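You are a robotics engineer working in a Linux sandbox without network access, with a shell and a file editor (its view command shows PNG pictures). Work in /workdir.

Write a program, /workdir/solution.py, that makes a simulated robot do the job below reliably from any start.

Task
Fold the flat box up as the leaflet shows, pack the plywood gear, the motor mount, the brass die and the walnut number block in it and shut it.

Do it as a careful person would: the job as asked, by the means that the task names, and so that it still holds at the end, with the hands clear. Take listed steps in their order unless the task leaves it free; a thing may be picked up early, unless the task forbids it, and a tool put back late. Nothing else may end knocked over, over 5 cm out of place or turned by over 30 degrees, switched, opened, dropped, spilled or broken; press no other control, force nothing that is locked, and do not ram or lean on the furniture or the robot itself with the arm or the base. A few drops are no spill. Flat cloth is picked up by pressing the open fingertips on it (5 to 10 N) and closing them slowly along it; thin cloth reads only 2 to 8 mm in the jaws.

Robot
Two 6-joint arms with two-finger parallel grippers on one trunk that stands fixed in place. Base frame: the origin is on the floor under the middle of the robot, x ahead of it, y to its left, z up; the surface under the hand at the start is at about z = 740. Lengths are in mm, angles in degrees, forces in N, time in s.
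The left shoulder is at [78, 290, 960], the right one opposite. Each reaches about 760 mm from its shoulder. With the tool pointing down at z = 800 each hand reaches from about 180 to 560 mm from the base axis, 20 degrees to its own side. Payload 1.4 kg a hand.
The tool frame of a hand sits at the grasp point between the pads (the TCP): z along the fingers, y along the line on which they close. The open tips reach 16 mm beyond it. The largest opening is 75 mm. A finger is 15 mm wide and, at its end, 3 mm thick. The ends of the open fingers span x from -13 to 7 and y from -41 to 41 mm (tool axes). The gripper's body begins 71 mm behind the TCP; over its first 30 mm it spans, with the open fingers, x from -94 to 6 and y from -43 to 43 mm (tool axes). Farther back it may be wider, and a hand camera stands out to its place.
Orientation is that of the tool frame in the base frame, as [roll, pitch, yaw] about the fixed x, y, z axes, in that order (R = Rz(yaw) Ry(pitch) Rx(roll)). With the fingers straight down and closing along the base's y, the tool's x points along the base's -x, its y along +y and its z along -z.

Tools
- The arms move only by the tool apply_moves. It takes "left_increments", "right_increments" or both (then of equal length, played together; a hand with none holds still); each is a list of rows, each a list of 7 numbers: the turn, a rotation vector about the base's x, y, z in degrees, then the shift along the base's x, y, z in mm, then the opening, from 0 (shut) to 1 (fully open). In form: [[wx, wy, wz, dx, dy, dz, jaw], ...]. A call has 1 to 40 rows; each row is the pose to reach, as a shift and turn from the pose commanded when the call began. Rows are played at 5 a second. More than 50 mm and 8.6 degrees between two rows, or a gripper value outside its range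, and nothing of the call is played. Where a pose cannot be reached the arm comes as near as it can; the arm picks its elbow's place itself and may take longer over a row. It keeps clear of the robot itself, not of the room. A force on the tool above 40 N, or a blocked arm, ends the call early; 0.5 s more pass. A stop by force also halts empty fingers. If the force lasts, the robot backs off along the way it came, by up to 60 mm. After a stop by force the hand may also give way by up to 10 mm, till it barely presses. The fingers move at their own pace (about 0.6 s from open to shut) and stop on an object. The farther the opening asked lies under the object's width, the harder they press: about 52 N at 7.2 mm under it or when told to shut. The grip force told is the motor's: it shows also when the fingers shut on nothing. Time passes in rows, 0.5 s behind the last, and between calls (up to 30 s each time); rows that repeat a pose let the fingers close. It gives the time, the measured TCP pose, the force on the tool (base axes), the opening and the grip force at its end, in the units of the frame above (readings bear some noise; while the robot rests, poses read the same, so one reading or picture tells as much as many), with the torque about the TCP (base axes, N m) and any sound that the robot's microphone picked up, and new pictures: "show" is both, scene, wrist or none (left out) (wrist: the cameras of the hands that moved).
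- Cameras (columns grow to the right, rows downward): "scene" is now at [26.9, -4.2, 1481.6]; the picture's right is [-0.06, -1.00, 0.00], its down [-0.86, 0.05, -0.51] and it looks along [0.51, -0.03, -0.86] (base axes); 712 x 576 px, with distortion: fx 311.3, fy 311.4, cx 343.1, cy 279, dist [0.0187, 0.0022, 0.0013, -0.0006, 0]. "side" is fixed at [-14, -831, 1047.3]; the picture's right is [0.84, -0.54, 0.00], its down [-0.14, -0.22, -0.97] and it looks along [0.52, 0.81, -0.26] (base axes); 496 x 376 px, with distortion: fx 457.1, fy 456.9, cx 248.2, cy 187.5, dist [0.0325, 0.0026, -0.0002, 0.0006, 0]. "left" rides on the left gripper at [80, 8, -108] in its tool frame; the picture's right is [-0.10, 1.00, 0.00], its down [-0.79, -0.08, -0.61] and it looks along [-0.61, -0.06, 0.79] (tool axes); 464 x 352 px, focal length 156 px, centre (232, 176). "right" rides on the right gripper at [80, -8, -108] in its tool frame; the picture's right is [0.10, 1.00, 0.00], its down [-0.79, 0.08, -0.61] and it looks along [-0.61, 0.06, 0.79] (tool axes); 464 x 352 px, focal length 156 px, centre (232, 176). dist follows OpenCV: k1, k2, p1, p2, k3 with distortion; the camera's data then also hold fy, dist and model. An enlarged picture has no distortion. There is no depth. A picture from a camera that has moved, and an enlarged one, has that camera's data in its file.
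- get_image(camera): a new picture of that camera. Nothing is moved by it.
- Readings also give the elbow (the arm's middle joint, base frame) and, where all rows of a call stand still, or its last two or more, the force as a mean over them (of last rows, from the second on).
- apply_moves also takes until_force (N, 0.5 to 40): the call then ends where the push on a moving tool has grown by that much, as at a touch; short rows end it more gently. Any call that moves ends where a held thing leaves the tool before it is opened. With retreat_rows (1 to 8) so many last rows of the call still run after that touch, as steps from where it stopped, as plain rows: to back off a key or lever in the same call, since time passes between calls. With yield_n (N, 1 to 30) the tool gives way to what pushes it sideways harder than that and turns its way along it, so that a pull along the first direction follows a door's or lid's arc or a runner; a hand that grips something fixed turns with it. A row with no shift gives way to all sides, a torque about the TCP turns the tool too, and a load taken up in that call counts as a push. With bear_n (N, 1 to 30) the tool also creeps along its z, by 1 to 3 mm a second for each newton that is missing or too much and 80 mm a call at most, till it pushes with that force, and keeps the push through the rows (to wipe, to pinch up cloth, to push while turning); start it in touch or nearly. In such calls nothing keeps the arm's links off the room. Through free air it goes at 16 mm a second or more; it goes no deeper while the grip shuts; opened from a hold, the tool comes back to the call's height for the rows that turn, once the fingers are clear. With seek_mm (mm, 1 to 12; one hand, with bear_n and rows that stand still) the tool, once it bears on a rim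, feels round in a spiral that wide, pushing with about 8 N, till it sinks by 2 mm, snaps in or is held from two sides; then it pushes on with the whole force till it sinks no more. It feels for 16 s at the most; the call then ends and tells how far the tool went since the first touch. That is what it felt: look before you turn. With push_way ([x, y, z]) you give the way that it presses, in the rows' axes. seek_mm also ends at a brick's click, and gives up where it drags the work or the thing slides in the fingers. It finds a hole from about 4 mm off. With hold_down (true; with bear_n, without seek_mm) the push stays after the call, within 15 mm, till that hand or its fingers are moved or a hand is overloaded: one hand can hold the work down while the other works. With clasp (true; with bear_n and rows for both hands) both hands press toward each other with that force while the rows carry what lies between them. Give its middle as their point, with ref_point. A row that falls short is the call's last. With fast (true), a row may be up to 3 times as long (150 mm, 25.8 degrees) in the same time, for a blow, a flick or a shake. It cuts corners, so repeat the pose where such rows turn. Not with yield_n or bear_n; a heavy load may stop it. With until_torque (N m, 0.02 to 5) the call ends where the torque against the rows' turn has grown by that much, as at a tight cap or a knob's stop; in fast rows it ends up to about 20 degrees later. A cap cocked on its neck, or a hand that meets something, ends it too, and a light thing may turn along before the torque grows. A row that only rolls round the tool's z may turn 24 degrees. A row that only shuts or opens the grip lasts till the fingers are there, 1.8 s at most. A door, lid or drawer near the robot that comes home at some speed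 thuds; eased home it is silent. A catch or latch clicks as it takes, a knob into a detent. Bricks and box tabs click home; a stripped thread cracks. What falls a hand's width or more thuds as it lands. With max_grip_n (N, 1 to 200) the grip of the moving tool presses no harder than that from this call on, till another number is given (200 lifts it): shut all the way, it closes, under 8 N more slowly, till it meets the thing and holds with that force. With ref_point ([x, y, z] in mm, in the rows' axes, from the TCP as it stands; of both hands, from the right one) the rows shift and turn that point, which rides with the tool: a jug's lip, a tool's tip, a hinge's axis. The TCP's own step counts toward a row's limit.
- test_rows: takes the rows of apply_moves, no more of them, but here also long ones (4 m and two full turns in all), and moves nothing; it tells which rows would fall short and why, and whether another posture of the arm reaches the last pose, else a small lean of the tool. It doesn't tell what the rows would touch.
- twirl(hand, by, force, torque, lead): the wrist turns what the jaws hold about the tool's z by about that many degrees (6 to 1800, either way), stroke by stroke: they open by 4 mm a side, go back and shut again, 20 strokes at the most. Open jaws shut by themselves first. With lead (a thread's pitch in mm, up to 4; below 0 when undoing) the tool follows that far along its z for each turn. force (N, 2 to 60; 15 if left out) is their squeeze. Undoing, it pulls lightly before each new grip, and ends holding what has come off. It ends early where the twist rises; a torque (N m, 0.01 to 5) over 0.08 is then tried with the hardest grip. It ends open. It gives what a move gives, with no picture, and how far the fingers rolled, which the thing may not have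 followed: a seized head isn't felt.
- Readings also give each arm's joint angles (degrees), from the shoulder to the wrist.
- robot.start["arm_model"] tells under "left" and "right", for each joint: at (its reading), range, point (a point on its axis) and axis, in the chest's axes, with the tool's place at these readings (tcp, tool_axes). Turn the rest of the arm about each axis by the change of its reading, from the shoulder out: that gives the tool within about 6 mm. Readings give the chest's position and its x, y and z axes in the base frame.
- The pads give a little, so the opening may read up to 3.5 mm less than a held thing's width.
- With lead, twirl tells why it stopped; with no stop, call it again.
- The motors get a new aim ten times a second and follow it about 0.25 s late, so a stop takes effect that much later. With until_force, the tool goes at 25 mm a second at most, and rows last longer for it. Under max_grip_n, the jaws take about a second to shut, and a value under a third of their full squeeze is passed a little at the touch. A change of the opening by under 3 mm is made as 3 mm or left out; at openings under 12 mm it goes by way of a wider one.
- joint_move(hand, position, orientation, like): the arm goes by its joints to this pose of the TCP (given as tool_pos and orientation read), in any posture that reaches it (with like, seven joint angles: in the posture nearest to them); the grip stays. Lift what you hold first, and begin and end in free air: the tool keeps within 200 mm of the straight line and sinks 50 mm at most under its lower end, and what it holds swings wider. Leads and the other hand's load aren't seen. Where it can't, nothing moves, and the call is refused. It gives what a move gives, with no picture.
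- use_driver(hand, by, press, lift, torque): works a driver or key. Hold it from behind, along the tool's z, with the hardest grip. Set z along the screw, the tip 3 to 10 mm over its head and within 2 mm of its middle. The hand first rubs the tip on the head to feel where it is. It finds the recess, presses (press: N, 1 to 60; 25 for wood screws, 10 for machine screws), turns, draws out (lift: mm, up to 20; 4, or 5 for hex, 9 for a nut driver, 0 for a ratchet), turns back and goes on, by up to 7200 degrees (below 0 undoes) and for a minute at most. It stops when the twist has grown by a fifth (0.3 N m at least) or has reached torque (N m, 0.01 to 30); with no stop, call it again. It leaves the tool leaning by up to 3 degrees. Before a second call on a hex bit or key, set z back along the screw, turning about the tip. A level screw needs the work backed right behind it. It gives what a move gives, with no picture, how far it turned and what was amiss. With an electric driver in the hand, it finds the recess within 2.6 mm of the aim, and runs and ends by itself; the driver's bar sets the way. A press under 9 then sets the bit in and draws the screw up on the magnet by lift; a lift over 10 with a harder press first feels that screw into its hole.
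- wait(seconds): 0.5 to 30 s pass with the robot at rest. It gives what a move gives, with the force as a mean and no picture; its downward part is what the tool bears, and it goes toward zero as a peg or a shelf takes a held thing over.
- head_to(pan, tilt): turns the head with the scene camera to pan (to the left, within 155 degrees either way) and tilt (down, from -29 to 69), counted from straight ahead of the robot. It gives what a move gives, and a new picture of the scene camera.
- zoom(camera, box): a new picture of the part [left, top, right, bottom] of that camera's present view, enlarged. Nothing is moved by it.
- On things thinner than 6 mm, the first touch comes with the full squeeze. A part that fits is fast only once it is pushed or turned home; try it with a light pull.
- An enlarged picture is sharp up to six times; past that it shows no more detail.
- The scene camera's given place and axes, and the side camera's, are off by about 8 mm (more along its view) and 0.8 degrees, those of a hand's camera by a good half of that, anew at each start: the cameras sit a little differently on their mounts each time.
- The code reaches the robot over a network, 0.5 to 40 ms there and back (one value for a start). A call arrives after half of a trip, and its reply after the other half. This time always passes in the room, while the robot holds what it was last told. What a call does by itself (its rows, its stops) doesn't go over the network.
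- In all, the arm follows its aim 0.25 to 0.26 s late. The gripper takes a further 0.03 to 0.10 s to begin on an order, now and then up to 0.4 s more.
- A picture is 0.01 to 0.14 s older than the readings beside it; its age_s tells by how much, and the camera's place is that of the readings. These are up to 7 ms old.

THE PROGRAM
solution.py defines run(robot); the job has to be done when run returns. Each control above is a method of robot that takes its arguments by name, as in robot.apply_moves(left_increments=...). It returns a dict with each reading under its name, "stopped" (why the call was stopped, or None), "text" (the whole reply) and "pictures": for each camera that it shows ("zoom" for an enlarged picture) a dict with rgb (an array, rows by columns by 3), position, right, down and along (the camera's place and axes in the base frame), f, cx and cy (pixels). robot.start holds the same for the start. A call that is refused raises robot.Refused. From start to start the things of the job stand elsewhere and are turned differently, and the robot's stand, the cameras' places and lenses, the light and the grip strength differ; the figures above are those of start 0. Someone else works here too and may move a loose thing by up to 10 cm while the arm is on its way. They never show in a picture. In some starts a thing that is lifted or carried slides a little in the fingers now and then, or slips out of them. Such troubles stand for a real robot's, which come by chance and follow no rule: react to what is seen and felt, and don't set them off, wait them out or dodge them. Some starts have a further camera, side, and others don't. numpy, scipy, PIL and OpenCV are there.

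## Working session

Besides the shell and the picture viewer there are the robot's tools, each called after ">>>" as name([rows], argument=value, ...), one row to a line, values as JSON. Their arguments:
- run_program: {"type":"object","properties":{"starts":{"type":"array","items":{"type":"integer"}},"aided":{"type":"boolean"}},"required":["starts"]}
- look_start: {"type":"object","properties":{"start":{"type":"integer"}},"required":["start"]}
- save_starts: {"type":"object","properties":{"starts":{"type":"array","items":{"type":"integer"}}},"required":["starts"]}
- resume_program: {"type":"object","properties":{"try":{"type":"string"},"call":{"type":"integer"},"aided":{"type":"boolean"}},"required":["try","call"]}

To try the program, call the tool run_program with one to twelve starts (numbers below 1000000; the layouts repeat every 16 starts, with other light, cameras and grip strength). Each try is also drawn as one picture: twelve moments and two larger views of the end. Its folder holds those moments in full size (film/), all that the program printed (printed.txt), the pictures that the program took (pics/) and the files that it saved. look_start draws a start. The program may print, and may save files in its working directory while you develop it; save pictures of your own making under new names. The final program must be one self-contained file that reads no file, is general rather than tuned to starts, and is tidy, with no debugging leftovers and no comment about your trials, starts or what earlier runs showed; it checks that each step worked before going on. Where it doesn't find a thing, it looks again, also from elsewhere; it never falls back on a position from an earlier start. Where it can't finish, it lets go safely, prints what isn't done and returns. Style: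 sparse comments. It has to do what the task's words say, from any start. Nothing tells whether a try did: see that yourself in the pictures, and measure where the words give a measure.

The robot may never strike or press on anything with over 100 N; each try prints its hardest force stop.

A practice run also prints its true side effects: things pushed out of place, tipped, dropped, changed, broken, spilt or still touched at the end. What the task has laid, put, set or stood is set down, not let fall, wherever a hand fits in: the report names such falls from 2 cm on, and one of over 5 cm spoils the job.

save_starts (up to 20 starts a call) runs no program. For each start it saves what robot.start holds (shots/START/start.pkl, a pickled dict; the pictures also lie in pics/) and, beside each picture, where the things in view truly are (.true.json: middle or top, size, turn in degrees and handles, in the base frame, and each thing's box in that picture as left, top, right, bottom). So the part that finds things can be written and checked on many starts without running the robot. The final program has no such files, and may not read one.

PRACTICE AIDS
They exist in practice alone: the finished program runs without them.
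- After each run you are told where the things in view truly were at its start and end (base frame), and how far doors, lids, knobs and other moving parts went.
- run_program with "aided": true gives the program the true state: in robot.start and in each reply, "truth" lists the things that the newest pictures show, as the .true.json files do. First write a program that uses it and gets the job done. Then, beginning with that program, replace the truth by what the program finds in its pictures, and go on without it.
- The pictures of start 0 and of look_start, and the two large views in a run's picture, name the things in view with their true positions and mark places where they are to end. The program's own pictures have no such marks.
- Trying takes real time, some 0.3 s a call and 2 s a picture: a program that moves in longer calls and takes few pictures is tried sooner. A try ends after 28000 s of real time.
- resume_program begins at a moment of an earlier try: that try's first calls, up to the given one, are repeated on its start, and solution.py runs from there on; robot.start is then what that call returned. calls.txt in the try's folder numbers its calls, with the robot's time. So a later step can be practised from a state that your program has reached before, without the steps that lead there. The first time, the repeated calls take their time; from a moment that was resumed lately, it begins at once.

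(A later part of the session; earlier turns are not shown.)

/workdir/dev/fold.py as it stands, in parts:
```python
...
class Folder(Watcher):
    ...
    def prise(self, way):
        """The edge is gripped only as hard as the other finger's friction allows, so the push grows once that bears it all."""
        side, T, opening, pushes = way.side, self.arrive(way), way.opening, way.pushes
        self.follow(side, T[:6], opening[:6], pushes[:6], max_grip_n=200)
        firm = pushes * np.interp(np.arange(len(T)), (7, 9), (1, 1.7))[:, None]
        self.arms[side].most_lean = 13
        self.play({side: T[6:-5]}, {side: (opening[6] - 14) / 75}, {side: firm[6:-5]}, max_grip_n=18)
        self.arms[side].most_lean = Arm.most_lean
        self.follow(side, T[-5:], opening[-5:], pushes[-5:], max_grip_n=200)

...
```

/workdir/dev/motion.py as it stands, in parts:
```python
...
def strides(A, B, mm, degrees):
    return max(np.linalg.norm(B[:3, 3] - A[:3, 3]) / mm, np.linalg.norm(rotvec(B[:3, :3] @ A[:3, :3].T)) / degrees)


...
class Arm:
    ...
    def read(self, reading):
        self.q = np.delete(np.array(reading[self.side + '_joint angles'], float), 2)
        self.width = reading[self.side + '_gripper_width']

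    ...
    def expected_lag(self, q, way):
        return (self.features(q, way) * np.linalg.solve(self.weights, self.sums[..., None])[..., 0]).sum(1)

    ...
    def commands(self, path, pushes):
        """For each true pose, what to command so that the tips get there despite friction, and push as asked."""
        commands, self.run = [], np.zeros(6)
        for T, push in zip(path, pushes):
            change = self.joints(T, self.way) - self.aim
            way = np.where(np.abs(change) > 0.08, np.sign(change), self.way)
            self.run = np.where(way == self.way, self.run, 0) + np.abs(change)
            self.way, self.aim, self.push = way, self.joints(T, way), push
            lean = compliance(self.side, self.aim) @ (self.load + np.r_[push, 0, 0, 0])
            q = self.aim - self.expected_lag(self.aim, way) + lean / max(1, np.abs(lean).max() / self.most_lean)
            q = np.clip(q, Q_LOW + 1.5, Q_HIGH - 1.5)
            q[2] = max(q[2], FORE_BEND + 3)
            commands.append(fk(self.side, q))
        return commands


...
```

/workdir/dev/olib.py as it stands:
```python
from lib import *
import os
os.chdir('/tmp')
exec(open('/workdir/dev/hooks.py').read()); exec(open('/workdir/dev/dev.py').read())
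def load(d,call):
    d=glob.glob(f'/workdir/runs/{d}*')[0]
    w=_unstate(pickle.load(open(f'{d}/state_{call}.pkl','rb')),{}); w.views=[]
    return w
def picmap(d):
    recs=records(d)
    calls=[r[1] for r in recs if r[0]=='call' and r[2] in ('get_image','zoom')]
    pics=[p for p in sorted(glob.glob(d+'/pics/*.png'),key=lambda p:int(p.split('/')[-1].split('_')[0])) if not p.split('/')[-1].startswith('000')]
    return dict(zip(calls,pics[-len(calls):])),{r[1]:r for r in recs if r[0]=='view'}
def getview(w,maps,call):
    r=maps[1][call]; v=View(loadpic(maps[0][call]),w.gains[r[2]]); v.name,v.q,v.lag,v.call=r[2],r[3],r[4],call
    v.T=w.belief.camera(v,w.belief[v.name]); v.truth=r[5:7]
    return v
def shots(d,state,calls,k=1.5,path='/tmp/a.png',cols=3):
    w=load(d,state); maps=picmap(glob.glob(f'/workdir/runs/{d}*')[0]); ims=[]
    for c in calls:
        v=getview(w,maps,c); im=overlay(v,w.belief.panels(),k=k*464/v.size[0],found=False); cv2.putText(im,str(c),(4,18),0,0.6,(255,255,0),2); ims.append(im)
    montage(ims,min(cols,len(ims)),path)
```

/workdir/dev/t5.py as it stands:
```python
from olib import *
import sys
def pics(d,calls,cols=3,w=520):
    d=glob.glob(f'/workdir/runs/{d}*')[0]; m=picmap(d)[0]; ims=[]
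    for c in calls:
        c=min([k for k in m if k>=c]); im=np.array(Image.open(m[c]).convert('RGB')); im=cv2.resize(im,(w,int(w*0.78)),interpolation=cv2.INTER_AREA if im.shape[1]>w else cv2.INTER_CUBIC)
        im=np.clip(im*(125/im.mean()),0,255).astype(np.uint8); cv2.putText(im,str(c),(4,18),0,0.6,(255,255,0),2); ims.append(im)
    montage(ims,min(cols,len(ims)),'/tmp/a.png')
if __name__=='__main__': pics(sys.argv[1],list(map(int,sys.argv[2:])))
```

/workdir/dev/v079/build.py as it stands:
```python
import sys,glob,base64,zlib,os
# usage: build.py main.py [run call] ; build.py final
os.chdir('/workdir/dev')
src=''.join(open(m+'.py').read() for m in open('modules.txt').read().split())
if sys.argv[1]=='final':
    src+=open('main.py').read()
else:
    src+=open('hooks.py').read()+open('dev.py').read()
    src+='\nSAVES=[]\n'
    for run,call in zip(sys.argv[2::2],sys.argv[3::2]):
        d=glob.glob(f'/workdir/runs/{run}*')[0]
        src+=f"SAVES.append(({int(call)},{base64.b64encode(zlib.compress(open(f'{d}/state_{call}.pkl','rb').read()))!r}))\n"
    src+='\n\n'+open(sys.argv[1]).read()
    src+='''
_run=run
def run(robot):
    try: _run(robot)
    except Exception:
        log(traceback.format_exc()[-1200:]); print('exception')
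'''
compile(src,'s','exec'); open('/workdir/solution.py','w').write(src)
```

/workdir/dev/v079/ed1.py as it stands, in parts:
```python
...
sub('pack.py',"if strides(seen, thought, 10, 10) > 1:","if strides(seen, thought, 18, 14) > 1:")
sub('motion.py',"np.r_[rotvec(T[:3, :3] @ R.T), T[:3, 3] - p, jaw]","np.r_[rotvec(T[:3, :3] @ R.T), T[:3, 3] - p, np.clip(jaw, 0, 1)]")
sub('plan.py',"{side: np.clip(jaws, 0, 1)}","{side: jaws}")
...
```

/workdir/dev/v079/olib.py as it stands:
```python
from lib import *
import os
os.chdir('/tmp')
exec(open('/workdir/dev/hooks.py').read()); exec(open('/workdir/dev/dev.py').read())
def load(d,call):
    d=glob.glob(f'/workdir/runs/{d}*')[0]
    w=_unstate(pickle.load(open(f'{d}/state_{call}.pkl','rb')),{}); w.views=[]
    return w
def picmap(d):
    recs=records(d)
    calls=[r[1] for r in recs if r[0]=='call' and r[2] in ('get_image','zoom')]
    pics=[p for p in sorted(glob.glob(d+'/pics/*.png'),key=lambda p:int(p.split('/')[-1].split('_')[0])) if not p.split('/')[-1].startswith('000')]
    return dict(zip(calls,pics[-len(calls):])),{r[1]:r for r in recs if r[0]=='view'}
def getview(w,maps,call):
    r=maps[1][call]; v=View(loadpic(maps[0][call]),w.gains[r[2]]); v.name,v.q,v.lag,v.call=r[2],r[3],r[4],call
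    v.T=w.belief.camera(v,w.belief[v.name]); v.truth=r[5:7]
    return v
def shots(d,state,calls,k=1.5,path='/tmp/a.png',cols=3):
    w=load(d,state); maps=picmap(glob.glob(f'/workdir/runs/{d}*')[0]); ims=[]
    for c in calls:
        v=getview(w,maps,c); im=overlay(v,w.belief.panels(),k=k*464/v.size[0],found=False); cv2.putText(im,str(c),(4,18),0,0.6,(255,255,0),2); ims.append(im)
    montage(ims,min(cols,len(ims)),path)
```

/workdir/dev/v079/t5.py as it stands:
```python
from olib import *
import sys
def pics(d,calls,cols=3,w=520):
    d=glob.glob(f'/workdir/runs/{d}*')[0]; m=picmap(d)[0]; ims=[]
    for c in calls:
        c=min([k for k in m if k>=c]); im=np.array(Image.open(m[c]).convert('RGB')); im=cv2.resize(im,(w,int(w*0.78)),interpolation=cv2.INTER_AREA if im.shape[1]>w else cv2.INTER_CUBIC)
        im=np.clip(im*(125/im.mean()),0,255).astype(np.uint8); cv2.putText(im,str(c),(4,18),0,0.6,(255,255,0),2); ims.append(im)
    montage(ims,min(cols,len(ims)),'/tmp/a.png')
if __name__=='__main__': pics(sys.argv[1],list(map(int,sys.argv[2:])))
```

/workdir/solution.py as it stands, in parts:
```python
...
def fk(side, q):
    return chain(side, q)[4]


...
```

```bash
cd /workdir/dev; for d in /workdir/runs/07[89]_* /workdir/runs/086_*; do n=$(basename $d); python3 lg.py $n | grep -E " (transfer|rake) " | sed -E 's/@[0-9]+ [A-Za-z]+ [a-z]+ (\[[^]]*\] e[-0-9,]+|no)//g; s/^[0-9]+ t[0-9]+ //' | awk -v n=$n '{ if ($1=="transfer" && ($4<0 || $5<0 || $0 ~ /MISHAP/)) print substr(n,1,3) substr(n,10), substr($0,1,110) }'; done; python3 lg.py 086_start89 | sed -n '/^44[0-9] /,$p' | cut -c1-230
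```

```text
07839 transfer mount R -13 -6 False  
07839 transfer block R -14 11 True  
07839 transfer gear R -8 -1 False  
07848 transfer mount R -10 -1 False  
07848 transfer block L -1 10 True  
07848 transfer die L -8 9 True  MISHAP the die has been moved ['transfer', 'close_in'] m544 g0
07848 transfer die L -9 1 True  MISHAP the die has been moved ['transfer', 'close_in'] m551 g0
07848 transfer die L -5 1 True  
07848 transfer gear L -10 -1 False  
07849 transfer die L 7 8 True  MISHAP stop r 6 (L hand): the held thing L the tool ['transfer'] m543 g0      
07850 transfer mount R -11 5 False >> 94 stop r 28 (R hand): the arm was blocked MISHAP stop r 28 (R hand): the arm 
07850 transfer mount R -11 5 False  >> 103 stop r 9 (R hand): 40 N MISHAP stop r 9 (R hand): 40 N ['transfer'] m105 
07850 transfer block L -13 -10 False >> 110 stop r 15 (R hand): the arm was blocked MISHAP stop r 15 (R hand): the a
07850 transfer block L -13 -10 False  
07850 transfer block R 4 13 True  MISHAP the block has been moved ['transfer', 'close_in'] x515 scene locT m513 g0 f
07850 transfer block R 7 11 True  MISHAP the block has been moved ['transfer', 'close_in'] m521 g0
07850 transfer block R 4 13 True  >> 530 stop r 13 (R hand): the arm was blocked MISHAP stop r 13 (R hand): the arm 
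07850 transfer mount L -7 4 True  
07851 transfer block L 7 8 False  MISHAP the block has been moved ['transfer', 'close_in'] m258 g0 top 8/14! inner 1
07851 transfer block L 7 8 False  MISHAP the block has been moved ['transfer', 'close_in'] m263 g0 top 7/14! inner 9
07851 transfer block L 8 6 False   MISHAP the block is not where it was ['transfer', 'close_in'] m269 g0 top 7/14! i
07851 transfer block L 8 6 False   MISHAP the block is not where it was ['transfer', 'close_in'] m280 g0 top 7/14! i
07851 transfer block L 8 6 False   MISHAP the block is not where it was ['transfer', 'close_in'] m291 g0 top 7/14! i
07851 transfer block L 8 6 False   MISHAP the block is not where it was ['transfer', 'close_in'] m302 g0 top 7/14! i
07851 transfer block L 8 6 False   MISHAP the block is not where it was ['transfer', 'close_in'] m313 g0 top 7/14! i
07851 transfer block L 8 6 False   MISHAP the block is not where it was ['transfer', 'close_in'] m324 g0 top 7/14! i
07851 transfer mount R 8 4 False   MISHAP the mount is not where it was ['transfer', 'close_in'] m399 g0 top 6/14!  
07851 transfer mount R 8 4 False   MISHAP the mount is not where it was ['transfer', 'close_in'] m410 g0 top 7/14! i
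07851 transfer mount R 8 4 False   MISHAP the mount is not where it was ['transfer', 'close_in'] m421 g0 top 8/14! i
07851 transfer mount R 8 4 False   MISHAP the mount is not where it was ['transfer', 'close_in'] m432 g0 top 8/14! i
07851 transfer mount R 8 4 False   MISHAP the mount is not where it was ['transfer', 'close_in'] m443 g0 inner 9/3! 
07851 transfer mount R 8 4 False   MISHAP the mount is not where it was ['transfer', 'close_in'] m454 g0 inner 9/3! 
07851 transfer mount R 8 4 False   MISHAP the mount is not where it was ['transfer', 'close_in'] m465 g0 inner 9/3! 
07851 transfer mount R 8 4 False   MISHAP the mount is not where it was ['transfer', 'close_in'] m476 g0 inner 9/3! 
07851 transfer mount R 8 4 False   MISHAP the mount is not where it was ['transfer', 'close_in'] m487 g0 inner 9/3! 
07851 transfer mount R 8 4 False   MISHAP the mount is not where it was ['transfer', 'close_in'] m498 g0 inner 9/3! 
07851 transfer mount R 8 4 False   MISHAP the mount is not where it was ['transfer', 'close_in'] m507 g0 top 8/14! f
07851 transfer mount R 8 4 False   MISHAP the mount is not where it was ['transfer', 'close_in'] m516 g0 top 7/14! b
07851 transfer mount R 8 4 False   MISHAP the mount is not where it was ['transfer', 'close_in'] m527 g0  
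07851 transfer mount R 8 4 False   MISHAP the mount is not where it was ['transfer', 'close_in'] m538 g0  
07851 transfer mount R 8 4 False STAGE MISHAP Trouble the mount can not be brought to its place ['fold_up', 'relocat
07853 transfer die L -7 -5 False  
07857 transfer gear R 3 13 True   STAGE MISHAP Trouble the block can not be reached ['pack', 'pack']
07860 transfer die R -11 -3 True  
07861 transfer mount L -7 0 True  
07863 transfer mount R -5 -2 True  
07863 transfer block L -0 -2 True  
07863 transfer die R -8 -2 True  
07878 transfer mount R 6 5 False  >> 125 heard: thud MISHAP stop r 16 (R hand): the held thing L the tool ['transfer
07878 transfer block R -11 -6 False  
07878 transfer block R -4 10 True  
07878 transfer gear L -7 -1 False  
07878 transfer gear L 8 -1 True  
07966 transfer mount R -6 -6 False  
07968 transfer block L -11 8 False  
07969 transfer die L -11 2 True  
07969 transfer block L -9 11 False  
07970 transfer die R -8 -3 False  
07970 transfer mount L -11 -1 False  
07971 transfer gear R -7 -1 True  
07971 transfer mount R -12 -6 False  
07975 transfer die L 14 13 True  MISHAP the die is not in the jaws ['transfer'] m662 g0  
07976 transfer die L -7 -3 False  
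07976 transfer mount L -4 -1 True  
07977 transfer block L 12 14 True   MISHAP the block is not where it was ['transfer', 'close_in'] m484 g0  
07977 transfer mount L -1 9 True  
07977 transfer gear R 3 -2 True  
07977 transfer die R -3 10 False  >> 533 stop r 10 (R hand): the arm was blocked MISHAP stop r 10 (R hand): the arm 
07977 transfer die R -2 10 False  MISHAP the die is not in the jaws ['transfer'] m553 g0 
07977 transfer die R -5 -0 False  
07977 transfer die R -5 13 True  
086106 transfer block L -3 9 True  
086106 transfer mount R -12 -4 True   MISHAP the mount is not where it was ['transfer', 'close_in'] x513 R locT x513 
086106 transfer mount R -14 -3 True  >> 522 stop r 5 (R hand): 40 N MISHAP stop r 5 (R hand): 40 N ['transfer'] x527 
086106 transfer mount R -9 -3 True  
08680 transfer mount R -1 13 True  
08680 transfer block L -7 11 True  
08680 transfer gear L -8 -0 True  
08680 transfer die L -12 -1 False  
08683 transfer mount R 10 9 False  MISHAP stop r 7 (R hand): the held thing L the tool ['transfer'] m119 g0  
08683 transfer gear R 13 16 True  >> 533 heard: thud MISHAP stop r 20 (R hand): the held thing L the tool ['transfer
08687 transfer block R -10 11 True  
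08687 transfer mount R -12 -2 False  
08687 transfer gear R -8 -0 False  
08689 transfer die R 10 11 False  MISHAP the die is not in the jaws ['transfer'] m125 g0 
08690 transfer block L -1 4 True  
08690 transfer mount R -3 1 False  >> 583 the R forearm leant on something, up to 23 N >> 584 the R forearm leant on
08690 transfer mount R -13 -4 True  >> 593 stop r 10 (R hand): 40 N MISHAP stop r 10 (R hand): 40 N ['transfer'] m59
08690 transfer mount R -5 -4 True  
08691 transfer block L 7 -3 True  
08692 transfer mount L -5 -2 True  
08692 transfer die R -11 -1 True  
08694 transfer block R -6 -6 False  
08694 transfer gear L -6 -1 False  
08695 transfer mount R -5 -4 True  
08695 transfer block L -10 -4 True  
08695 transfer die R -8 -1 False  
445 t898 s444 prise wing+ R 14 14 >> 449 stop r 2 (R hand): 40 N MISHAP stop r 2 (R hand): 40 N ['prise'] m451 g1 front 89/90 top 76/79 flap 93/84!
457 t916 s456 prise wing+ R 13 13 m462 g1 flap 86/84 w+ 28/27 w- 93/92
467 t936 s466 prise wing+ R 13 13 m472 g0 flap 97/84! w+ 49/48
475 t952 s474 bend wing+ R 16 8 m480 g0 flap 97/83! s+ 91/90 w+ 73/71
483 t973 s482 overbend wing+ R 16 16 m488 g0 flap 97/83! w+ 86/86
491 t994 s490 overbend wing+ R 16 16 m496 g0 flap 99/83! w+ 92/91
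499 t1015 s498 lift back R 10 25 m509 g0 back 12/14 lid 3/-1! flap 80/79 w+ 93/91
512 t1044 s511 sweep back R 3 15 x517 R x518 scene locF x517 R MISHAP the is not as it was ['sweep', 'pin', 'arrive'] m522 g0 front 90/90 back 5/14! lid -2/-3 flap 25/23 s- 89/89
525 t1067 s524 prise flap R 11 11 m530 g0 top 75/79! back 7/14! flap 41/40
533 t1085 s532 bend flap R 11 7 m538 g0 back 8/14! flap 71/71
541 t1106 s540 lift back R 11 27 m550 g0 back 16/18 lid 3/-1 flap 66/67
553 t1132 s552 sweep back R 6 16 m562 g0 back 40/90!
564 t1168 pack
565 t1168 transfer block L 12 11 True @567 L block [434. 78.] e4,-6,-3 @576 L block [362. -71.] e2,-6,-1
577 t1190 transfer mount R 12 14 True @579 R mount [ 265. -684.] e-9,-5,-1 @589 R mount [428. -77.] e3,-9,0
590 t1220 transfer die R 10 16 True @592 R die [ 534. -220.] e0,-12,0 @601 R die [ 423. -136.] e1,-8,0
602 t1242 transfer gear R 3 8 True @604 R gear [580. -82.] e-1,-11,0 @613 R gear no
615 t1264 s614 shut lid R 13 27 m641 g0 back 87/90 lid 93/92 flap 31/88! w+ 68/91! s- 91/90 w- 84/92!
643 t1317 finished
end 1330.7 { s+ : 90 front : 90 fe+ : 90 top : 79 back : 88 inner : 100 be+ : 90 s- : 90 fe- : 90 be- : 89 flap : 88 lid : 92 w+ : 91 w- : 92} 
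```

```bash
cd /workdir/dev; export OMP_NUM_THREADS=1 OPENBLAS_NUM_THREADS=1; python3 t5.py 086_start89 511 514 517 518 563 564; python3 calls.py 086_start89 510 523 | cut -c1-200; grep -n "m562\|m550\|m522" /workdir/runs/086_start89/log.txt | cut -c1-200
```

```text
513 l 13 w0/0 g36 [18, -9, 90] z [-0.5 -0.1 -0.8] F [ 3 -4  0] lag [ 0  2 -1  1  1  1] 
515 l 11 w0/0 g36 [22, -5, 1] z [-0.5 -0.1 -0.8] F [-2  4 26] lag [ 0 -8 -4 -4 -3  0] 
516 r 14 w0/0 g40 [-313, 28, 4] z [ 0.5 -0.1 -0.9] F [0 1 5] lag [ 0 -2  0  2 -1 -1] 
519 l 4 w0/0 g36 [20, -7, 5] z [-0.6 -0.1 -0.8] F [-2  3  8] lag [ 0 -1 -1 -1  0  1] 
520 l 7 w0/0 g36 [24, -2, 98] z [-0.6 -0.1 -0.8] F [-1  0 -2] lag [ 1  2  1 -1  0  1] 
521 r 3 w0/0 g40 [-312, 31, 6] z [ 0.5 -0.1 -0.9] F [ 1 -1 -1] lag [ 0  1  0  0  1 -1] 
522 r 7 w0/0 g40 [-322, 30, 95] z [ 0.5 -0.1 -0.9] F [ 0  0 -2] lag [ 0  1  1 -1 -1  1] 
115:    m522 g0 box 393,-100,80 e2,-8,-0.9 | front 90/90 back 5/14! lid -2/-3 flap 25/23 s- 89/89
121:    m550 g0 box 396,-96,81 e2,-7,-1.0 | back 16/18 lid 3/-1 flap 66/67
123:    m562 g0 box 396,-97,81 e1,-7,-0.9 | back 40/90!
```

View /tmp/a.png

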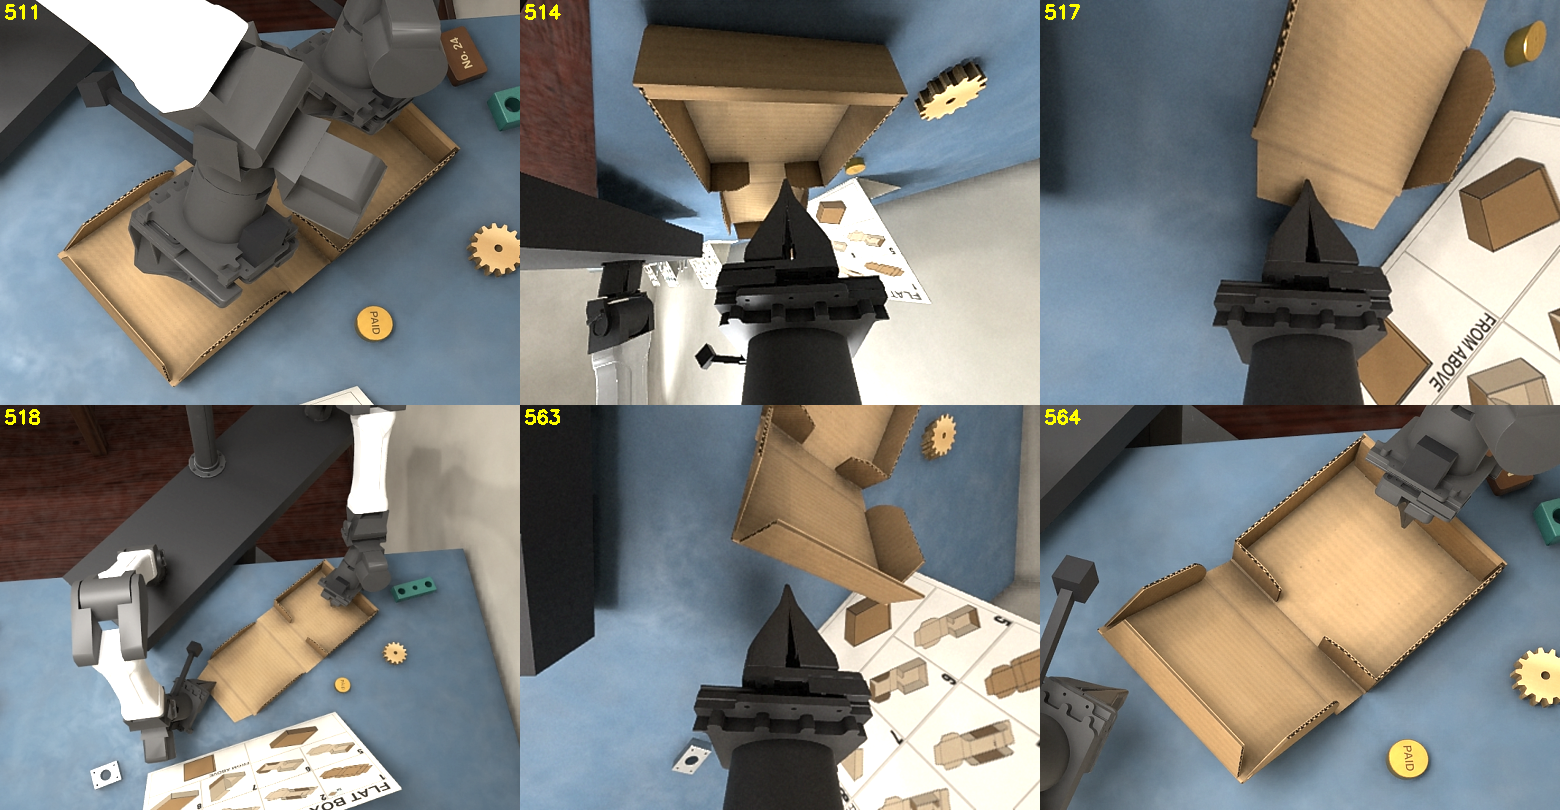

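```bash
cd /workdir/dev; export OMP_NUM_THREADS=1 OPENBLAS_NUM_THREADS=1; cat kin.py; cat strokes.py
```

```text
import re
from collections import Counter
from contextlib import contextmanager, suppress
from itertools import product, takewhile

import numpy as np
import cv2
from scipy.spatial.transform import Rotation
from scipy import ndimage

SIGN = {'left': -1.0, 'right': 1.0}
Q_LOW = np.array([-148.0, -88.0, 2.0, -88.0, 2.0, -118.0])
Q_HIGH = np.array([173.0, 118.0, 175.0, 88.0, 178.0, 118.0])
UPPER, FORE, FORE_BEND, WRIST = 264.0, 252.24, 13.76, 74.0
TCP_IN_WRIST = np.array([44.0, 0.0, 166.3])
UP = np.array([0.0, 0.0, 1.0])


def vec(*a):
    return np.array(a, float)


def unit(v):
    v = np.asarray(v, float)
    return v / np.linalg.norm(v)


def rx(a):
    c, s = np.cos(np.radians(a)), np.sin(np.radians(a))
    return np.array([[1, 0, 0], [0, c, -s], [0, s, c]])


def ry(a):
    c, s = np.cos(np.radians(a)), np.sin(np.radians(a))
    return np.array([[c, 0, s], [0, 1, 0], [-s, 0, c]])


def rz(a):
    c, s = np.cos(np.radians(a)), np.sin(np.radians(a))
    return np.array([[c, -s, 0], [s, c, 0], [0, 0, 1]])


def rot(v):
    return cv2.Rodrigues(np.radians(np.asarray(v, float)))[0]


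def rotvec(R):
    return np.degrees(Rotation.from_matrix(R).as_rotvec())


def pose(R=np.eye(3), p=(0, 0, 0)):
    T = np.eye(4)
    T[:3, :3] = R
    T[:3, 3] = p
    return T


def inv(T):
    return pose(T[:3, :3].T, -T[:3, :3].T @ T[:3, 3])


def apply(T, p):
    return np.asarray(p, float) @ T[:3, :3].T + T[:3, 3]


def arm_root(side):
    return vec(60.0, -300.0 * SIGN[side], 960.0)


def chain(side, q):
    """Shoulder, elbow, wrist pitch joint, wrist centre and the tool's pose."""
    s = SIGN[side]
    Z = rz(s * q[0])
    shoulder = arm_root(side) + 20 * Z[:, 0]
    elbow = shoulder + UPPER * (Z @ ry(q[1]))[:, 2]
    pitch = elbow + FORE * (Z @ ry(q[1] + q[2] - FORE_BEND))[:, 2]
    A = Z @ ry(q[1] + q[2] + q[3])
    wrist = pitch + WRIST * A[:, 2]
    R = A @ rx(s * (q[4] - 90)) @ rz(s * q[5])
    return shoulder, elbow, pitch, wrist, pose(R, wrist + R @ TCP_IN_WRIST)


def fk(side, q):
    return chain(side, q)[4]


def ik(side, T):
    """Joint angles, and how far the nearest joint is from its end (below 0: out of reach)."""
    s = SIGN[side]
    w = T[:3, 3] - T[:3, :3] @ TCP_IN_WRIST - arm_root(side)
    phi = np.degrees(np.arctan2(w[1], w[0]))
    M = rz(-phi) @ T[:3, :3]
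    a = np.arctan2(M[0, 2], M[2, 2]) % (2 * np.pi)
    c = -np.degrees(np.arcsin(np.clip(M[1, 2], -1, 1)))
    d = np.degrees(np.arctan2(M[1, 0], M[1, 1]))
    r, h = np.hypot(w[0], w[1]) - 20 - WRIST * np.sin(a), w[2] - WRIST * np.cos(a)
    span = np.hypot(r, h)
    bend = np.arccos(np.clip((span ** 2 - UPPER ** 2 - FORE ** 2) / (2 * UPPER * FORE), -1, 1))
    q2 = np.degrees(np.arctan2(r, h) - np.arctan2(FORE * np.sin(bend), UPPER + FORE * np.cos(bend)))
    q3 = np.degrees(bend) + FORE_BEND
    q = vec(s * phi, q2, q3, np.degrees(a) - q2 - q3, 90 + s * c, s * d)
    return q, min((q - Q_LOW).min(), (Q_HIGH - q).min(), UPPER + FORE - span)


FLAP_LENGTH = {'side+': 50.5, 'side-': 50.5, 'wing+': 42.6, 'wing-': 42.6, 'flap': 42.3, 'top': 56.5}
FLAP_SPOTS = {name: np.linspace(middle - half, middle + half, 5) for name, middle, half in (
    ('side+', 0, 55), ('side-', 0, 55), ('wing+', -224, 26), ('wing-', 224, 26), ('flap', 0, 50), ('top', 0, 44), ('back', 0, 36))}
FLAP_SPOTS['front'] = vec(-56, -49, -42, 42, 49, 56)


def crease_frame(angles, name):
    """In the box's frame: x along the crease, y outward over the flat panel, z up from its parent."""
    return panel_poses(np.eye(4), angles)[PANELS[name][0]] @ CREASE_FRAMES[name]


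def sprung(angle):
    """Where a crease comes to rest after being bent that far."""
    return max(0.55 * (angle - 9), 0)


def rim(name, angle):
    return (rx(angle) @ vec(0, FLAP_LENGTH[name], -CARD / 2))[1:] - (0, CARD / 2)


def fork_stroke(angles, name, rows, changes, touched):
    """The jaws work across a crease. Rows: the inner fingertip's place and height, the hand's inward roll,
    the opening and the downward push."""
    inner, z, roll, opening, press = np.array(rows, float).T[:5]
    along, flip, pitch = np.array([(along, flip, pitch) for along in FLAP_SPOTS[name] for flip in (0, 180)
                                   for pitch in (-24, -12, 0, 12, 24)], float).T[..., None]
    R = turns(0, roll) @ turns(1, pitch) @ turns(2, flip) @ DOWN
    zero = np.zeros(R.shape[:2])
    pin = np.stack([along + zero, inner + zero, CARD / 2 + z + 2.5 * np.maximum(np.sin(np.radians(roll)), 0) + zero], -1)
    middle = np.stack([zero, opening / 2 + zero, 5.5 * np.abs(np.sin(np.radians(pitch))) + zero], -1)
    T = crease_frame(angles, name) @ tip_poses(R, pin + (turns(0, roll) @ middle[..., None])[..., 0])
    cost = np.abs(pitch[:, 0]) / 3 + np.abs(along[:, 0] - FLAP_SPOTS[name].mean()) / 40
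    return Stroke(T, opening, shapes_of(angles, changes), press, touched, cost)


def flap_stroke(angles, name, rows):
    """A fork stroke whose rows end with the flap's angle."""
    return fork_stroke(angles, name, rows, [{name: row[-1]} for row in rows], (name, PANELS[name][0], 'inner'))


def landing(pin, wide, roll, press, angle, high):
    return ([(pin, z, roll, wide, 0, angle) for z in (max(high + 20, 42), 7, 3, 0)]
            + [(pin, 0, roll, wide, press * k, angle) for k in (0.5, 1)])


def prise_stroke(angles, name, most=46):
    """One finger pins the card at the crease, the other grips the flap's edge, and the hand rolls it up."""
    start = angles[name]
    edge = rim(name, start)
    if name == 'top':
        angles = {**angles, 'front_ear+': 110, 'front_ear-': 110}  # they give way to the finger's back
    wide = min(edge[0] + 26, 75)
    rows = landing(edge[0] + (4 if name == 'top' else 8) - wide, wide, -3, 18, start, edge[1])
    for roll in np.r_[-3.2, -3.2, -1.5, -1.5, np.linspace(2, most, int(most / 6.5) + 1), [most] * 4]:
        rows.append((-10, 0, roll, edge[0] + 9, 18, start + 1.11 * (roll + 3.2)))
    rest = sprung(rows[-1][-1])
    loose = min(FLAP_LENGTH[name] + 28, 75)
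    rows += [(-10, 0, most, loose - 6, 14, rest), (-10, 0, most - 6, loose, 6, rest), (-11, 8, most - 12, loose, 0, rest),
             (-11, 26, most / 2, loose, 0, rest), (-11, rim(name, rest)[1] + 26, most / 3, loose, 0, rest)]
    return flap_stroke(angles, name, rows)


def bend_stroke(angles, name, most=34):
    """The jaws close on a raised flap and bend it inward as far as it goes."""
    start = angles[name]
    edge = rim(name, start)
    rows = landing(-20, edge[0] + 27, -3, 16, start, edge[1])
    for angle in np.linspace(start, 90 + most, 11):
        roll = np.interp(angle, (start + 15, 90 + most), (-3, most))
        rows.append((-18, 0, roll, (rx(-roll) @ vec(0, *(rim(name, angle) + (18, 0))))[1] - 2, 16, angle))
    rows += [(-11, 0, most, 9, 8, angle), (-3.5, 0, most, 0, 5, angle), (-3.5, 0, most, 0, 5, angle)]
    rows += [(-3.5, 0, most * 0.75, 22, 8, 105), (-5, 0, most * 0.4, 30, 6, 85), (-12, 8, 6, 34, 0, 85), (-15, 68, 6, 34, 0, 85)]
    return flap_stroke(angles, name, rows)


def overbend_stroke(angles, name, most, last=150):
    """Where the hand can't roll far: one finger pins the card well inside, and the other's tip presses a steep flap over."""
    start = angles[name]
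    edge = rim(name, start)
    pin = max(edge[0] - 68, -48)
    rows = landing(pin, 75, -2, 20, start, edge[1])
    for angle in np.linspace(start, last, 11):
        roll = np.interp(angle, (start, max(start + 20, 110)), (-2, most))
        to_edge = (rx(-roll) @ vec(0, *(rim(name, angle) - (pin, 0))))[1]
        to_face = (CARD - pin * np.sin(np.radians(angle))) / np.sin(np.radians(angle - roll))
        rows.append((pin, 0, roll, max(to_edge, to_face) - np.interp(angle, (110, 150), (2, 5)), 20, angle))
    rows += [rows[-1], (pin, 0, most * 0.75, 55, 10, 100), (pin, 0, most * 0.3, 72, 6, 85), (pin, 8, 4, 72, 0, 85), (pin, 68, 4, 72, 0, 85)]
    return flap_stroke(angles, name, rows)


def carry_stroke(angles, name, roll):
    """The jaws take a standing wall; the four middle rows ride with the box."""
    start, held = angles[name], 90 + roll
    y, z = 24 * np.cos(np.radians(held)), 24 * np.sin(np.radians(held))
    top = rim(name, start)[0]
    wide = abs(top - y) + 36
    apart = (min(y, top) - 18, wide)
    rows = [(apart[0], 74, roll, wide, 0, start), (apart[0], z - wide / 2 * np.sin(np.radians(roll)), roll, wide, 0, start)]
    rows += [(y, z, roll, 0, 0, held)] * 5
    return flap_stroke(angles, name, rows + rows[1::-1])


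def slide_stroke(angles, press=12):
    """The open fingertips press on the base and draw the box along; the four middle rows ride with it."""
    rng, count = np.random.default_rng(2), 600
    pitch, spots = rng.uniform(-35, 35, count), rng.uniform(-50, 50, (count, 2))
    R = turns(2, rng.uniform(0, 360, count)) @ turns(1, pitch) @ DOWN
    T = tip_poses(R, np.c_[spots, CARD / 2 + 5.5 * np.abs(np.sin(np.radians(pitch)))])
    T = np.stack([hover(T, 80), lifted(T, 6 * UP)] + [T] * 5 + [lifted(T, 6 * UP), hover(T, 80)], 1)
    return Stroke(T, 70, shapes_of(angles, [{}]), [0, 0] + [press] * 5 + [0, 0], ('base',), np.abs(pitch) / 8 + np.hypot(*spots.T) / 40)


def behind_wall(front, fold, distance):
    """A fingertip behind the rolled wall, this far along it from its foot, with the other finger backing the front wall.
    Gives that fingertip's place and height, the hand's roll, the opening, the front wall's angle and the fold."""
    slopes = front + vec(0, rolled(front, fold)['top'], fold)
    lengths = np.clip(distance - vec(0, 51, 58), 0, (51, 7, 99))
    slope = slopes[lengths > 0][-1]
    y, z = lengths @ turns(0, slopes)[:, 1:, 1] - np.interp(slope, (90, 130), (4, 1.4)) * rx(slope)[1:, 2]
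    backing = np.interp(fold, (90, 125), (37, 43))
    across = 1.4 + backing * np.cos(np.radians(front)) + np.interp(fold, (150, 180), (3, 0)) - y
    roll = np.clip(-np.degrees(np.arctan2(z - backing, across)), -50, 2) if distance > 51 else -50
    opening = max(across / np.cos(np.radians(roll)), min(z - backing, 41) / 0.77) * (distance > 51)
    return y, z - CARD / 2, roll, opening, front, fold


def roll_rows(front, fold):
    """The shut fingers get under the raised edge, lift it till the front wall stays off the table, and then raise that.
    One climbs over its top and folds the rest over the ears, with the front wall let back a little lest it jam between
    the sides. The jaws pinch the two walls, and they open wide to leave them."""
    edge, least = max(behind_wall(front, fold, 107)[0], 55), max(fold, 40)
    rows = [(edge + y, z, -50, 0, front, fold) for y, z in ((30, 75), (12, 22), (5, 3))]
    if front < 14:
        rows += [(y, z, -50, 0, max(front, angle), least) for y, z, angle in (
            (min(edge, 80), 3, 0), (65, 4, 2), (62, 16, 14), (56, 27, 26), (47, 38, 40), (58, 19, 18), (60, 4, 14))]
    rows += [(y, 3, -50, 0, max(front, 14), least) for y in (52, 43)]
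    rows += [(*behind_wall(angle, least, 40)[:4], max(front, angle), least) for angle in (26, 42, 58, 74, 88)]
    rows += [behind_wall(88, least, distance) for distance in (50, 60, 73, 86)]
    rows += [behind_wall(np.interp(angle, (60, 95, 125, 180), (88, 83, 83, 90)), angle, np.interp(angle, (130, 180), (90, 93)))
             for angle in (56, 72, 88, 104, 120, 135, 150, 165, 180) if angle > min(least, 140)]
    y, z, roll, opening = rows[-1][:4]
    return rows + [(y + (opening - 75) / 2, height, roll, 75, 90, 180) for height in (z + 3, 72)]


def roll_strokes(angles):
    """One hand rolls the wall while the other pins the base; that one then presses on the wall's top."""
    rows = roll_rows(angles['front'], angles['top'] + angles['inner'])
    changes = [rolled(*row[4:]) for row in rows]
    work = fork_stroke(angles, 'front', [(*row[:4], 0) for row in rows], changes, ROLL + FRONT_EARS)
    R = leanings(35, 2500, 3)[0]
    R = R[np.abs(R[:, 1, 1]) > 0.75]
    spots = np.c_[np.full(len(R), 77), np.resize((-68, -62, -54, 54, 62, 68), len(R)), 56 - lowest_tip(R)]
    T = tip_poses(R, spots)
    press = Stroke(np.stack([lifted(T, 25 * UP), T], 1), 0, shapes_of(angles, changes[-1:]), [0, 25], ROLL + FRONT_EARS,
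                   15 * (1 + R[:, 2, 2]) + 25 * np.abs(R[:, 0, 2] - 0.2))
    return work, hold_stroke(work, (-50, -40), (-25, 40), press=20), press


def lowest_tip(R):
    return (SHUT_FINGERS[:8] @ np.swapaxes(R, -1, -2))[..., 2].min(1)


def against(panel, name, spot, R, sign):
    """Poses of the shut fingers as they touch a panel with their tips over a spot, pushing along its normal
    times sign; and where on the panel they touch."""
    local = np.swapaxes(panel[..., :3, :3], -1, -2) @ R
    points = SHUT_FINGERS @ np.swapaxes(local, -1, -2)
    low, high = PANEL_BOUNDS[name]
    flat = points[..., :2] + spot[..., None, :]
    depth = np.where(((flat > low[:2] - 1) & (flat < high[:2] + 1)).all(-1), sign * points[..., 2], -9)
    share = np.exp(depth - depth.max(-1, keepdims=True))
    tip = np.concatenate([np.broadcast_to(spot, depth.shape[:-1] + (2,)), -sign * (depth.max(-1, keepdims=True) + CARD / 2)], -1)
    return panel @ tip_poses(local, tip), (flat * share[..., None]).sum(-2) / share.sum(-1)[..., None]


def sweep_stroke(angles, name, spots, changes, back, badness, follow=(0,), tilt=50, away=None):
    """The shut fingers push a panel from behind through these changes of the angles, and leave it as it springs back."""
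    shapes = shapes_of(angles, [changes[0]] * 2 + changes + [back] * 3)
    panel, rng = shapes[name], np.random.default_rng(1)
    R = leanings(tilt, 1000)[0]
    spot, share = np.array(spots, float)[rng.integers(len(spots), size=len(R))], rng.choice(follow, len(R))
    turned = np.cumsum([vec(0, 0, 0)] + [rotvec(b[:3, :3] @ a[:3, :3].T) for a, b in zip(panel, panel[1:])], 0)
    turned -= turned[2:-3].mean(0)
    along = Rotation.from_rotvec(np.radians(share[:, None, None] * turned).reshape(-1, 3)).as_matrix()
    T, touch = against(panel, name, spot[:, None], along.reshape(len(R), -1, 3, 3) @ R[:, None], 1)
    for i, off in ((0, 8), (1, 8), (-2, 6), (-1, 6)):
        T[:, i] = lifted(T[:, i], -off * panel[i, :3, 2])
    T[:, [0, -1]] = lifted(T[:, [0, -1]], away) if away else hover(T[:, [0, -1]], 90)
    cost = badness(touch[:, 2:-3]) + 6 * (1 + R[:, 2, 2])
    return Stroke(T[cost < 20], 0, shapes, 0, (name,), cost[cost < 20])


def hold_stroke(work, low, high, name='base', press=18):
    """The shut fingers pin a panel that lies on the table, clear of the box all through the work."""
    panel = work.shapes[name][0]
    R = leanings(45, 900, 2)[0]
    T = against(panel, name, np.random.default_rng(3).uniform(low, high, (len(R), 2)), R, -1)[0]
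    picks = np.linspace(0, len(work.opening) - 4, 4).astype(int)
    T = np.stack([hover(T, 90), lifted(T, 6 * UP)] + [T] * len(picks), 1)
    shapes = {key: states[np.r_[0, 0, picks]] for key, states in work.shapes.items()}
    return Stroke(T, 0, shapes, [0, 0, 0] + [press] * (len(picks) - 1), (name,), 10 * (1 + R[:, 2, 2]))


def ear_strokes(angles, name, most):
    """An ear is pushed low and far from its crease, or its side wall gives way first."""
    e, s = (1 if 'front' in name else -1), (1 if name[-1] == '+' else -1)
    spots = [(e * u, s * v) for u in (120, 126) for v in (98, 106, 114)]
    steps = np.linspace(angles[name], most, int((most - angles[name]) / 14) + 2)
    wall = PANELS[name][0]
    upright = np.interp(steps, (0, 70), (angles[wall], min(angles[wall] + 7, 91)))

    def badness(touch):
        lever, height = np.abs(touch[..., 0]) - 78.5, np.abs(touch[..., 1]) - 86.5
        lean = ((0.45 * steps + 5) * np.cos(np.radians(steps)) * height / lever).max(1)
        return np.maximum(lean - 8, 0) ** 2 / 8 + np.maximum(38 - lever.min(1), 0) / 2

    work = sweep_stroke(angles, name, spots, [{name: a, wall: b} for a, b in zip(steps, upright)], {name: sprung(most) + 3}, badness, (0, 0.25, 0.5), 40)
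    return work, hold_stroke(work, (-65, -65), (65, 65))


def lift_strokes(angles, last_roll):
    """The jaws take the lid's flap and draw the back wall up by it, far enough for a finger to get underneath."""
    start, most, rows, changes = angles['back'] + angles['lid'], 58 + 0.6 * angles['back'], [], []
    rest = sprung(most) + 6
    for slope, opening, away in [(start, 34, 60), (start, 34, 0), (start, 0, 0), (start, 0, 0)] + [
            (a, 0, 0) for a in (*np.linspace(start, most, 5)[1:], most, rest)] + [(rest, 34, 0), (rest, 34, 45)]:
        roll = np.interp(slope, (start, most), (start + angles['flap'] - 90, last_roll))
        changes.append({'back': 0.9 * slope, 'lid': 0.1 * slope, 'flap': 90 + roll - slope})
        tip = 51.2 * rx(0.9 * slope)[1:, 1] + 153 * rx(slope)[1:, 1] + rx(roll)[1:, 1:] @ (-opening / 2, 14 + away)
        rows.append((*tip, roll, opening, 0))
    work = fork_stroke(angles, 'back', rows, changes, ('lid', 'flap'))
    return work, hold_stroke(work, (-55, -45), (-10, 45))


def back_strokes(angles):
    changes = [{'back': back, 'lid': lid} for back, lid in np.linspace((angles['back'], angles['lid']), (91, max(angles['lid'], 14)), 7)]
    work = sweep_stroke(angles, 'lid', [(-266, v) for v in (-25, 0, 25)], changes, {'back': 48, 'lid': angles['lid']},
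                        lambda touch: np.zeros(len(touch)), (0, 0.25, 0.5), 55, (-40, 0, 0))
    return work, hold_stroke(work, (-15, -45), (35, 45))


def lid_strokes(angles):
    """One hand sweeps the lid over. The other holds the box by its front wall and then tucks the flap in."""
    back, lid, flap = angles['back'], angles['lid'], angles['flap']
    rows = [(back + (91 - back) * k, lid + max(10 - lid, 0) * k, flap, np.interp(k, (0.6, 1), (135, 110)))
            for k in (0, 0, 0, 0.25, 0.5, 0.75, 1)]
    rows += [(91, max(a, lid), flap, 90) for a in (24, 38, 52)] + [(91, 64, flap, 90)] * 3
    rows += [(91, a, tuck, 90) for a, tuck in ((64, 110), (69, 110), (74, 110), (79, 104), (79, 95), (84, 90), (90, 90), (90, 90))]
    shapes = shapes_of(angles, [dict(zip(('back', 'lid', 'flap'), row)) for row in rows])
    R, rng = leanings(55, 1200)[0], np.random.default_rng(1)
    across = rng.uniform(-30, 30, (len(R), 1))
    spots = lambda u: np.stack(np.broadcast_arrays(u, across), -1)
    T, touch = against(shapes['lid'], 'lid', spots(-132.7 - np.array(rows)[:, 3]), R[:, None], 1)
    T[:, :2] = lifted(T[:, :2], -12 * shapes['lid'][0, :3, 2])
    T[:, 0], T[:, -1] = lifted(T[:, 0], (-35, 0, 10)), lifted(T[:, -1], 50 * UP)
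    cost = np.abs(touch[:, 7:, 0] + 222.7).max(1) / 2 + 6 * (1 + R[:, 2, 2]) + np.abs(across[:, 0]) / 15
    sweep = Stroke(T[cost < 12], 0, shapes, 0, ('lid', 'flap'), cost[cost < 12])
    T = tip_poses(R, np.c_[np.full(len(R), 78.5), across, 53 - lowest_tip(R)])[:, None].repeat(len(rows), 1)
    depth = np.array([28, 28, 28, 27, 16])
    T[:, 12:17], touch = against(shapes['flap'][12:17], 'flap', spots(-285.7 - depth), R[:, None], 1)
    T[:, 12] = lifted(T[:, 12], (12, 0, 0))
    for i, base, shift in ((0, 2, (10, 0, 45)), (1, 2, (0, 0, 6)), (11, 2, (22, 0, 14)), (17, 2, (12, 0, 16)), (np.s_[18:], [2], (45, 0, 45))):
        T[:, i] = lifted(T[:, base], shift)
    cost = np.abs(touch[..., 0] + 285.7 + depth).max(1) / 2 + 6 * (1 + R[:, 2, 2]) + np.abs(across[:, 0]) / 15
    press = np.where(np.abs(np.arange(len(rows)) - 6.5) < 4, 10, 0)
    return sweep, Stroke(T[cost < 12], 0, shapes, press, ('front', 'top', 'inner', 'flap'), cost[cost < 12])
```

```bash
cd /workdir/dev; export OMP_NUM_THREADS=1 OPENBLAS_NUM_THREADS=1; python3 - <<'E'
def sub(f,a,b):
    s=open(f).read(); assert s.count(a)==1,(a,s.count(a)); open(f,'w').write(s.replace(a,b))
sub('motion.py',"""            q = self.aim - self.expected_lag(self.aim, way) + lean / max(1, np.abs(lean).max() / self.most_lean)
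""","""            lean /= max(1, np.abs(lean).max() / self.most_lean)
            lean /= max(1, strides(fk(self.side, self.aim + lean), T, 108, 90))  # a longer lead passes for a blocked arm
            q = self.aim - self.expected_lag(self.aim, way) + lean
""")
sub('motion.py',"strides(fk(self.side, self.aim + lean), T, 108, 90)","strides(fk(self.side, self.aim), fk(self.side, self.aim + lean), 108, 90)")
sub('fold.py',"self.arms[side].most_lean = 13","self.arms[side].most_lean = 12")
E
python3 build.py final; python3 - <<'E'
import ast,re
src=open('/workdir/solution.py').read()
t=ast.parse(src)
names=set()
for n in ast.walk(t):
    if isinstance(n,(ast.FunctionDef,ast.ClassDef)): names.add(n.name)
for n in t.body:
    if isinstance(n,ast.Assign):
        for x in ast.walk(n):
            if isinstance(x,ast.Name) and isinstance(x.ctx,ast.Store): names.add(x.id)
print([n for n in names if len(re.findall(r'\b'+n+r'\b',src))<2], len(src.split('\n')), max(map(len,src.split('\n'))))
print([l.strip()[:150] for l in src.split('\n') if '#' in l])
E
python3 -m pyflakes /workdir/solution.py 2>&1 | head; timeout 500 python3 dry.py 10 2>&1 | tail -5
```

```text
['__getitem__'] 2465 156
["# Balls (x, y, z, radius) in the tool's frame; a finger's y counts from its pad.", '# On the flat blank: x along the crease, y outward over its panel.', 'value = np.minimum(value, value * np.clip(5 * facing / distance, 0.3, 1))  # a panel seen edge-on shares its edge with others', '# Ranges of tint and hue.', '# Joint zeros, camera mount, sag per N m, arm mount, play in the gears.', 'lean /= max(1, strides(fk(self.side, self.aim), fk(self.side, self.aim + lean), 108, 90))  # a longer lead passes for a blocked arm', 'if group == ROLL:  # once the front wall has sprung back, so has its fold', "angles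 = {**angles, 'front_ear+': 110, 'front_ear-': 110}  # they give way to the finger's back", "if 'ear' in name:  # the back wall jams under an ear that stands out over its crease", 'for opening in (14, 9.8):  # the jaws leave out small changes, and a tight pinch keeps the tabs from their slots', "# Room for the parts in the box's frame, clear of the ears, the wings and the flap."]
python3.13: No module named pyflakes
   places 45s [(186, 18), (184, 18), (183, 18), (98, 9)]
   ('none of', [('prise', 'top')]) 0s 143
   places 40s [(173, 17), (171, 17), (168, 17), (167, 17)]
   prR11 prR15 beR14 gearR5>(548,-210) rakemountR18 rakeblockL16 CARRYR15(400,-80,68) beR7 beR6 prL-4 swR28 swR25 swL31 swL15 roL10 prR15 beR11 prR2 beR2 beR15 prR15 beR13 beR16 liR11 swR16 pkR7/16 pkR8/11 pkR-5/5 pkL-8/3 shR27
   robot 586 s, 199 calls, cpu 113 s
```

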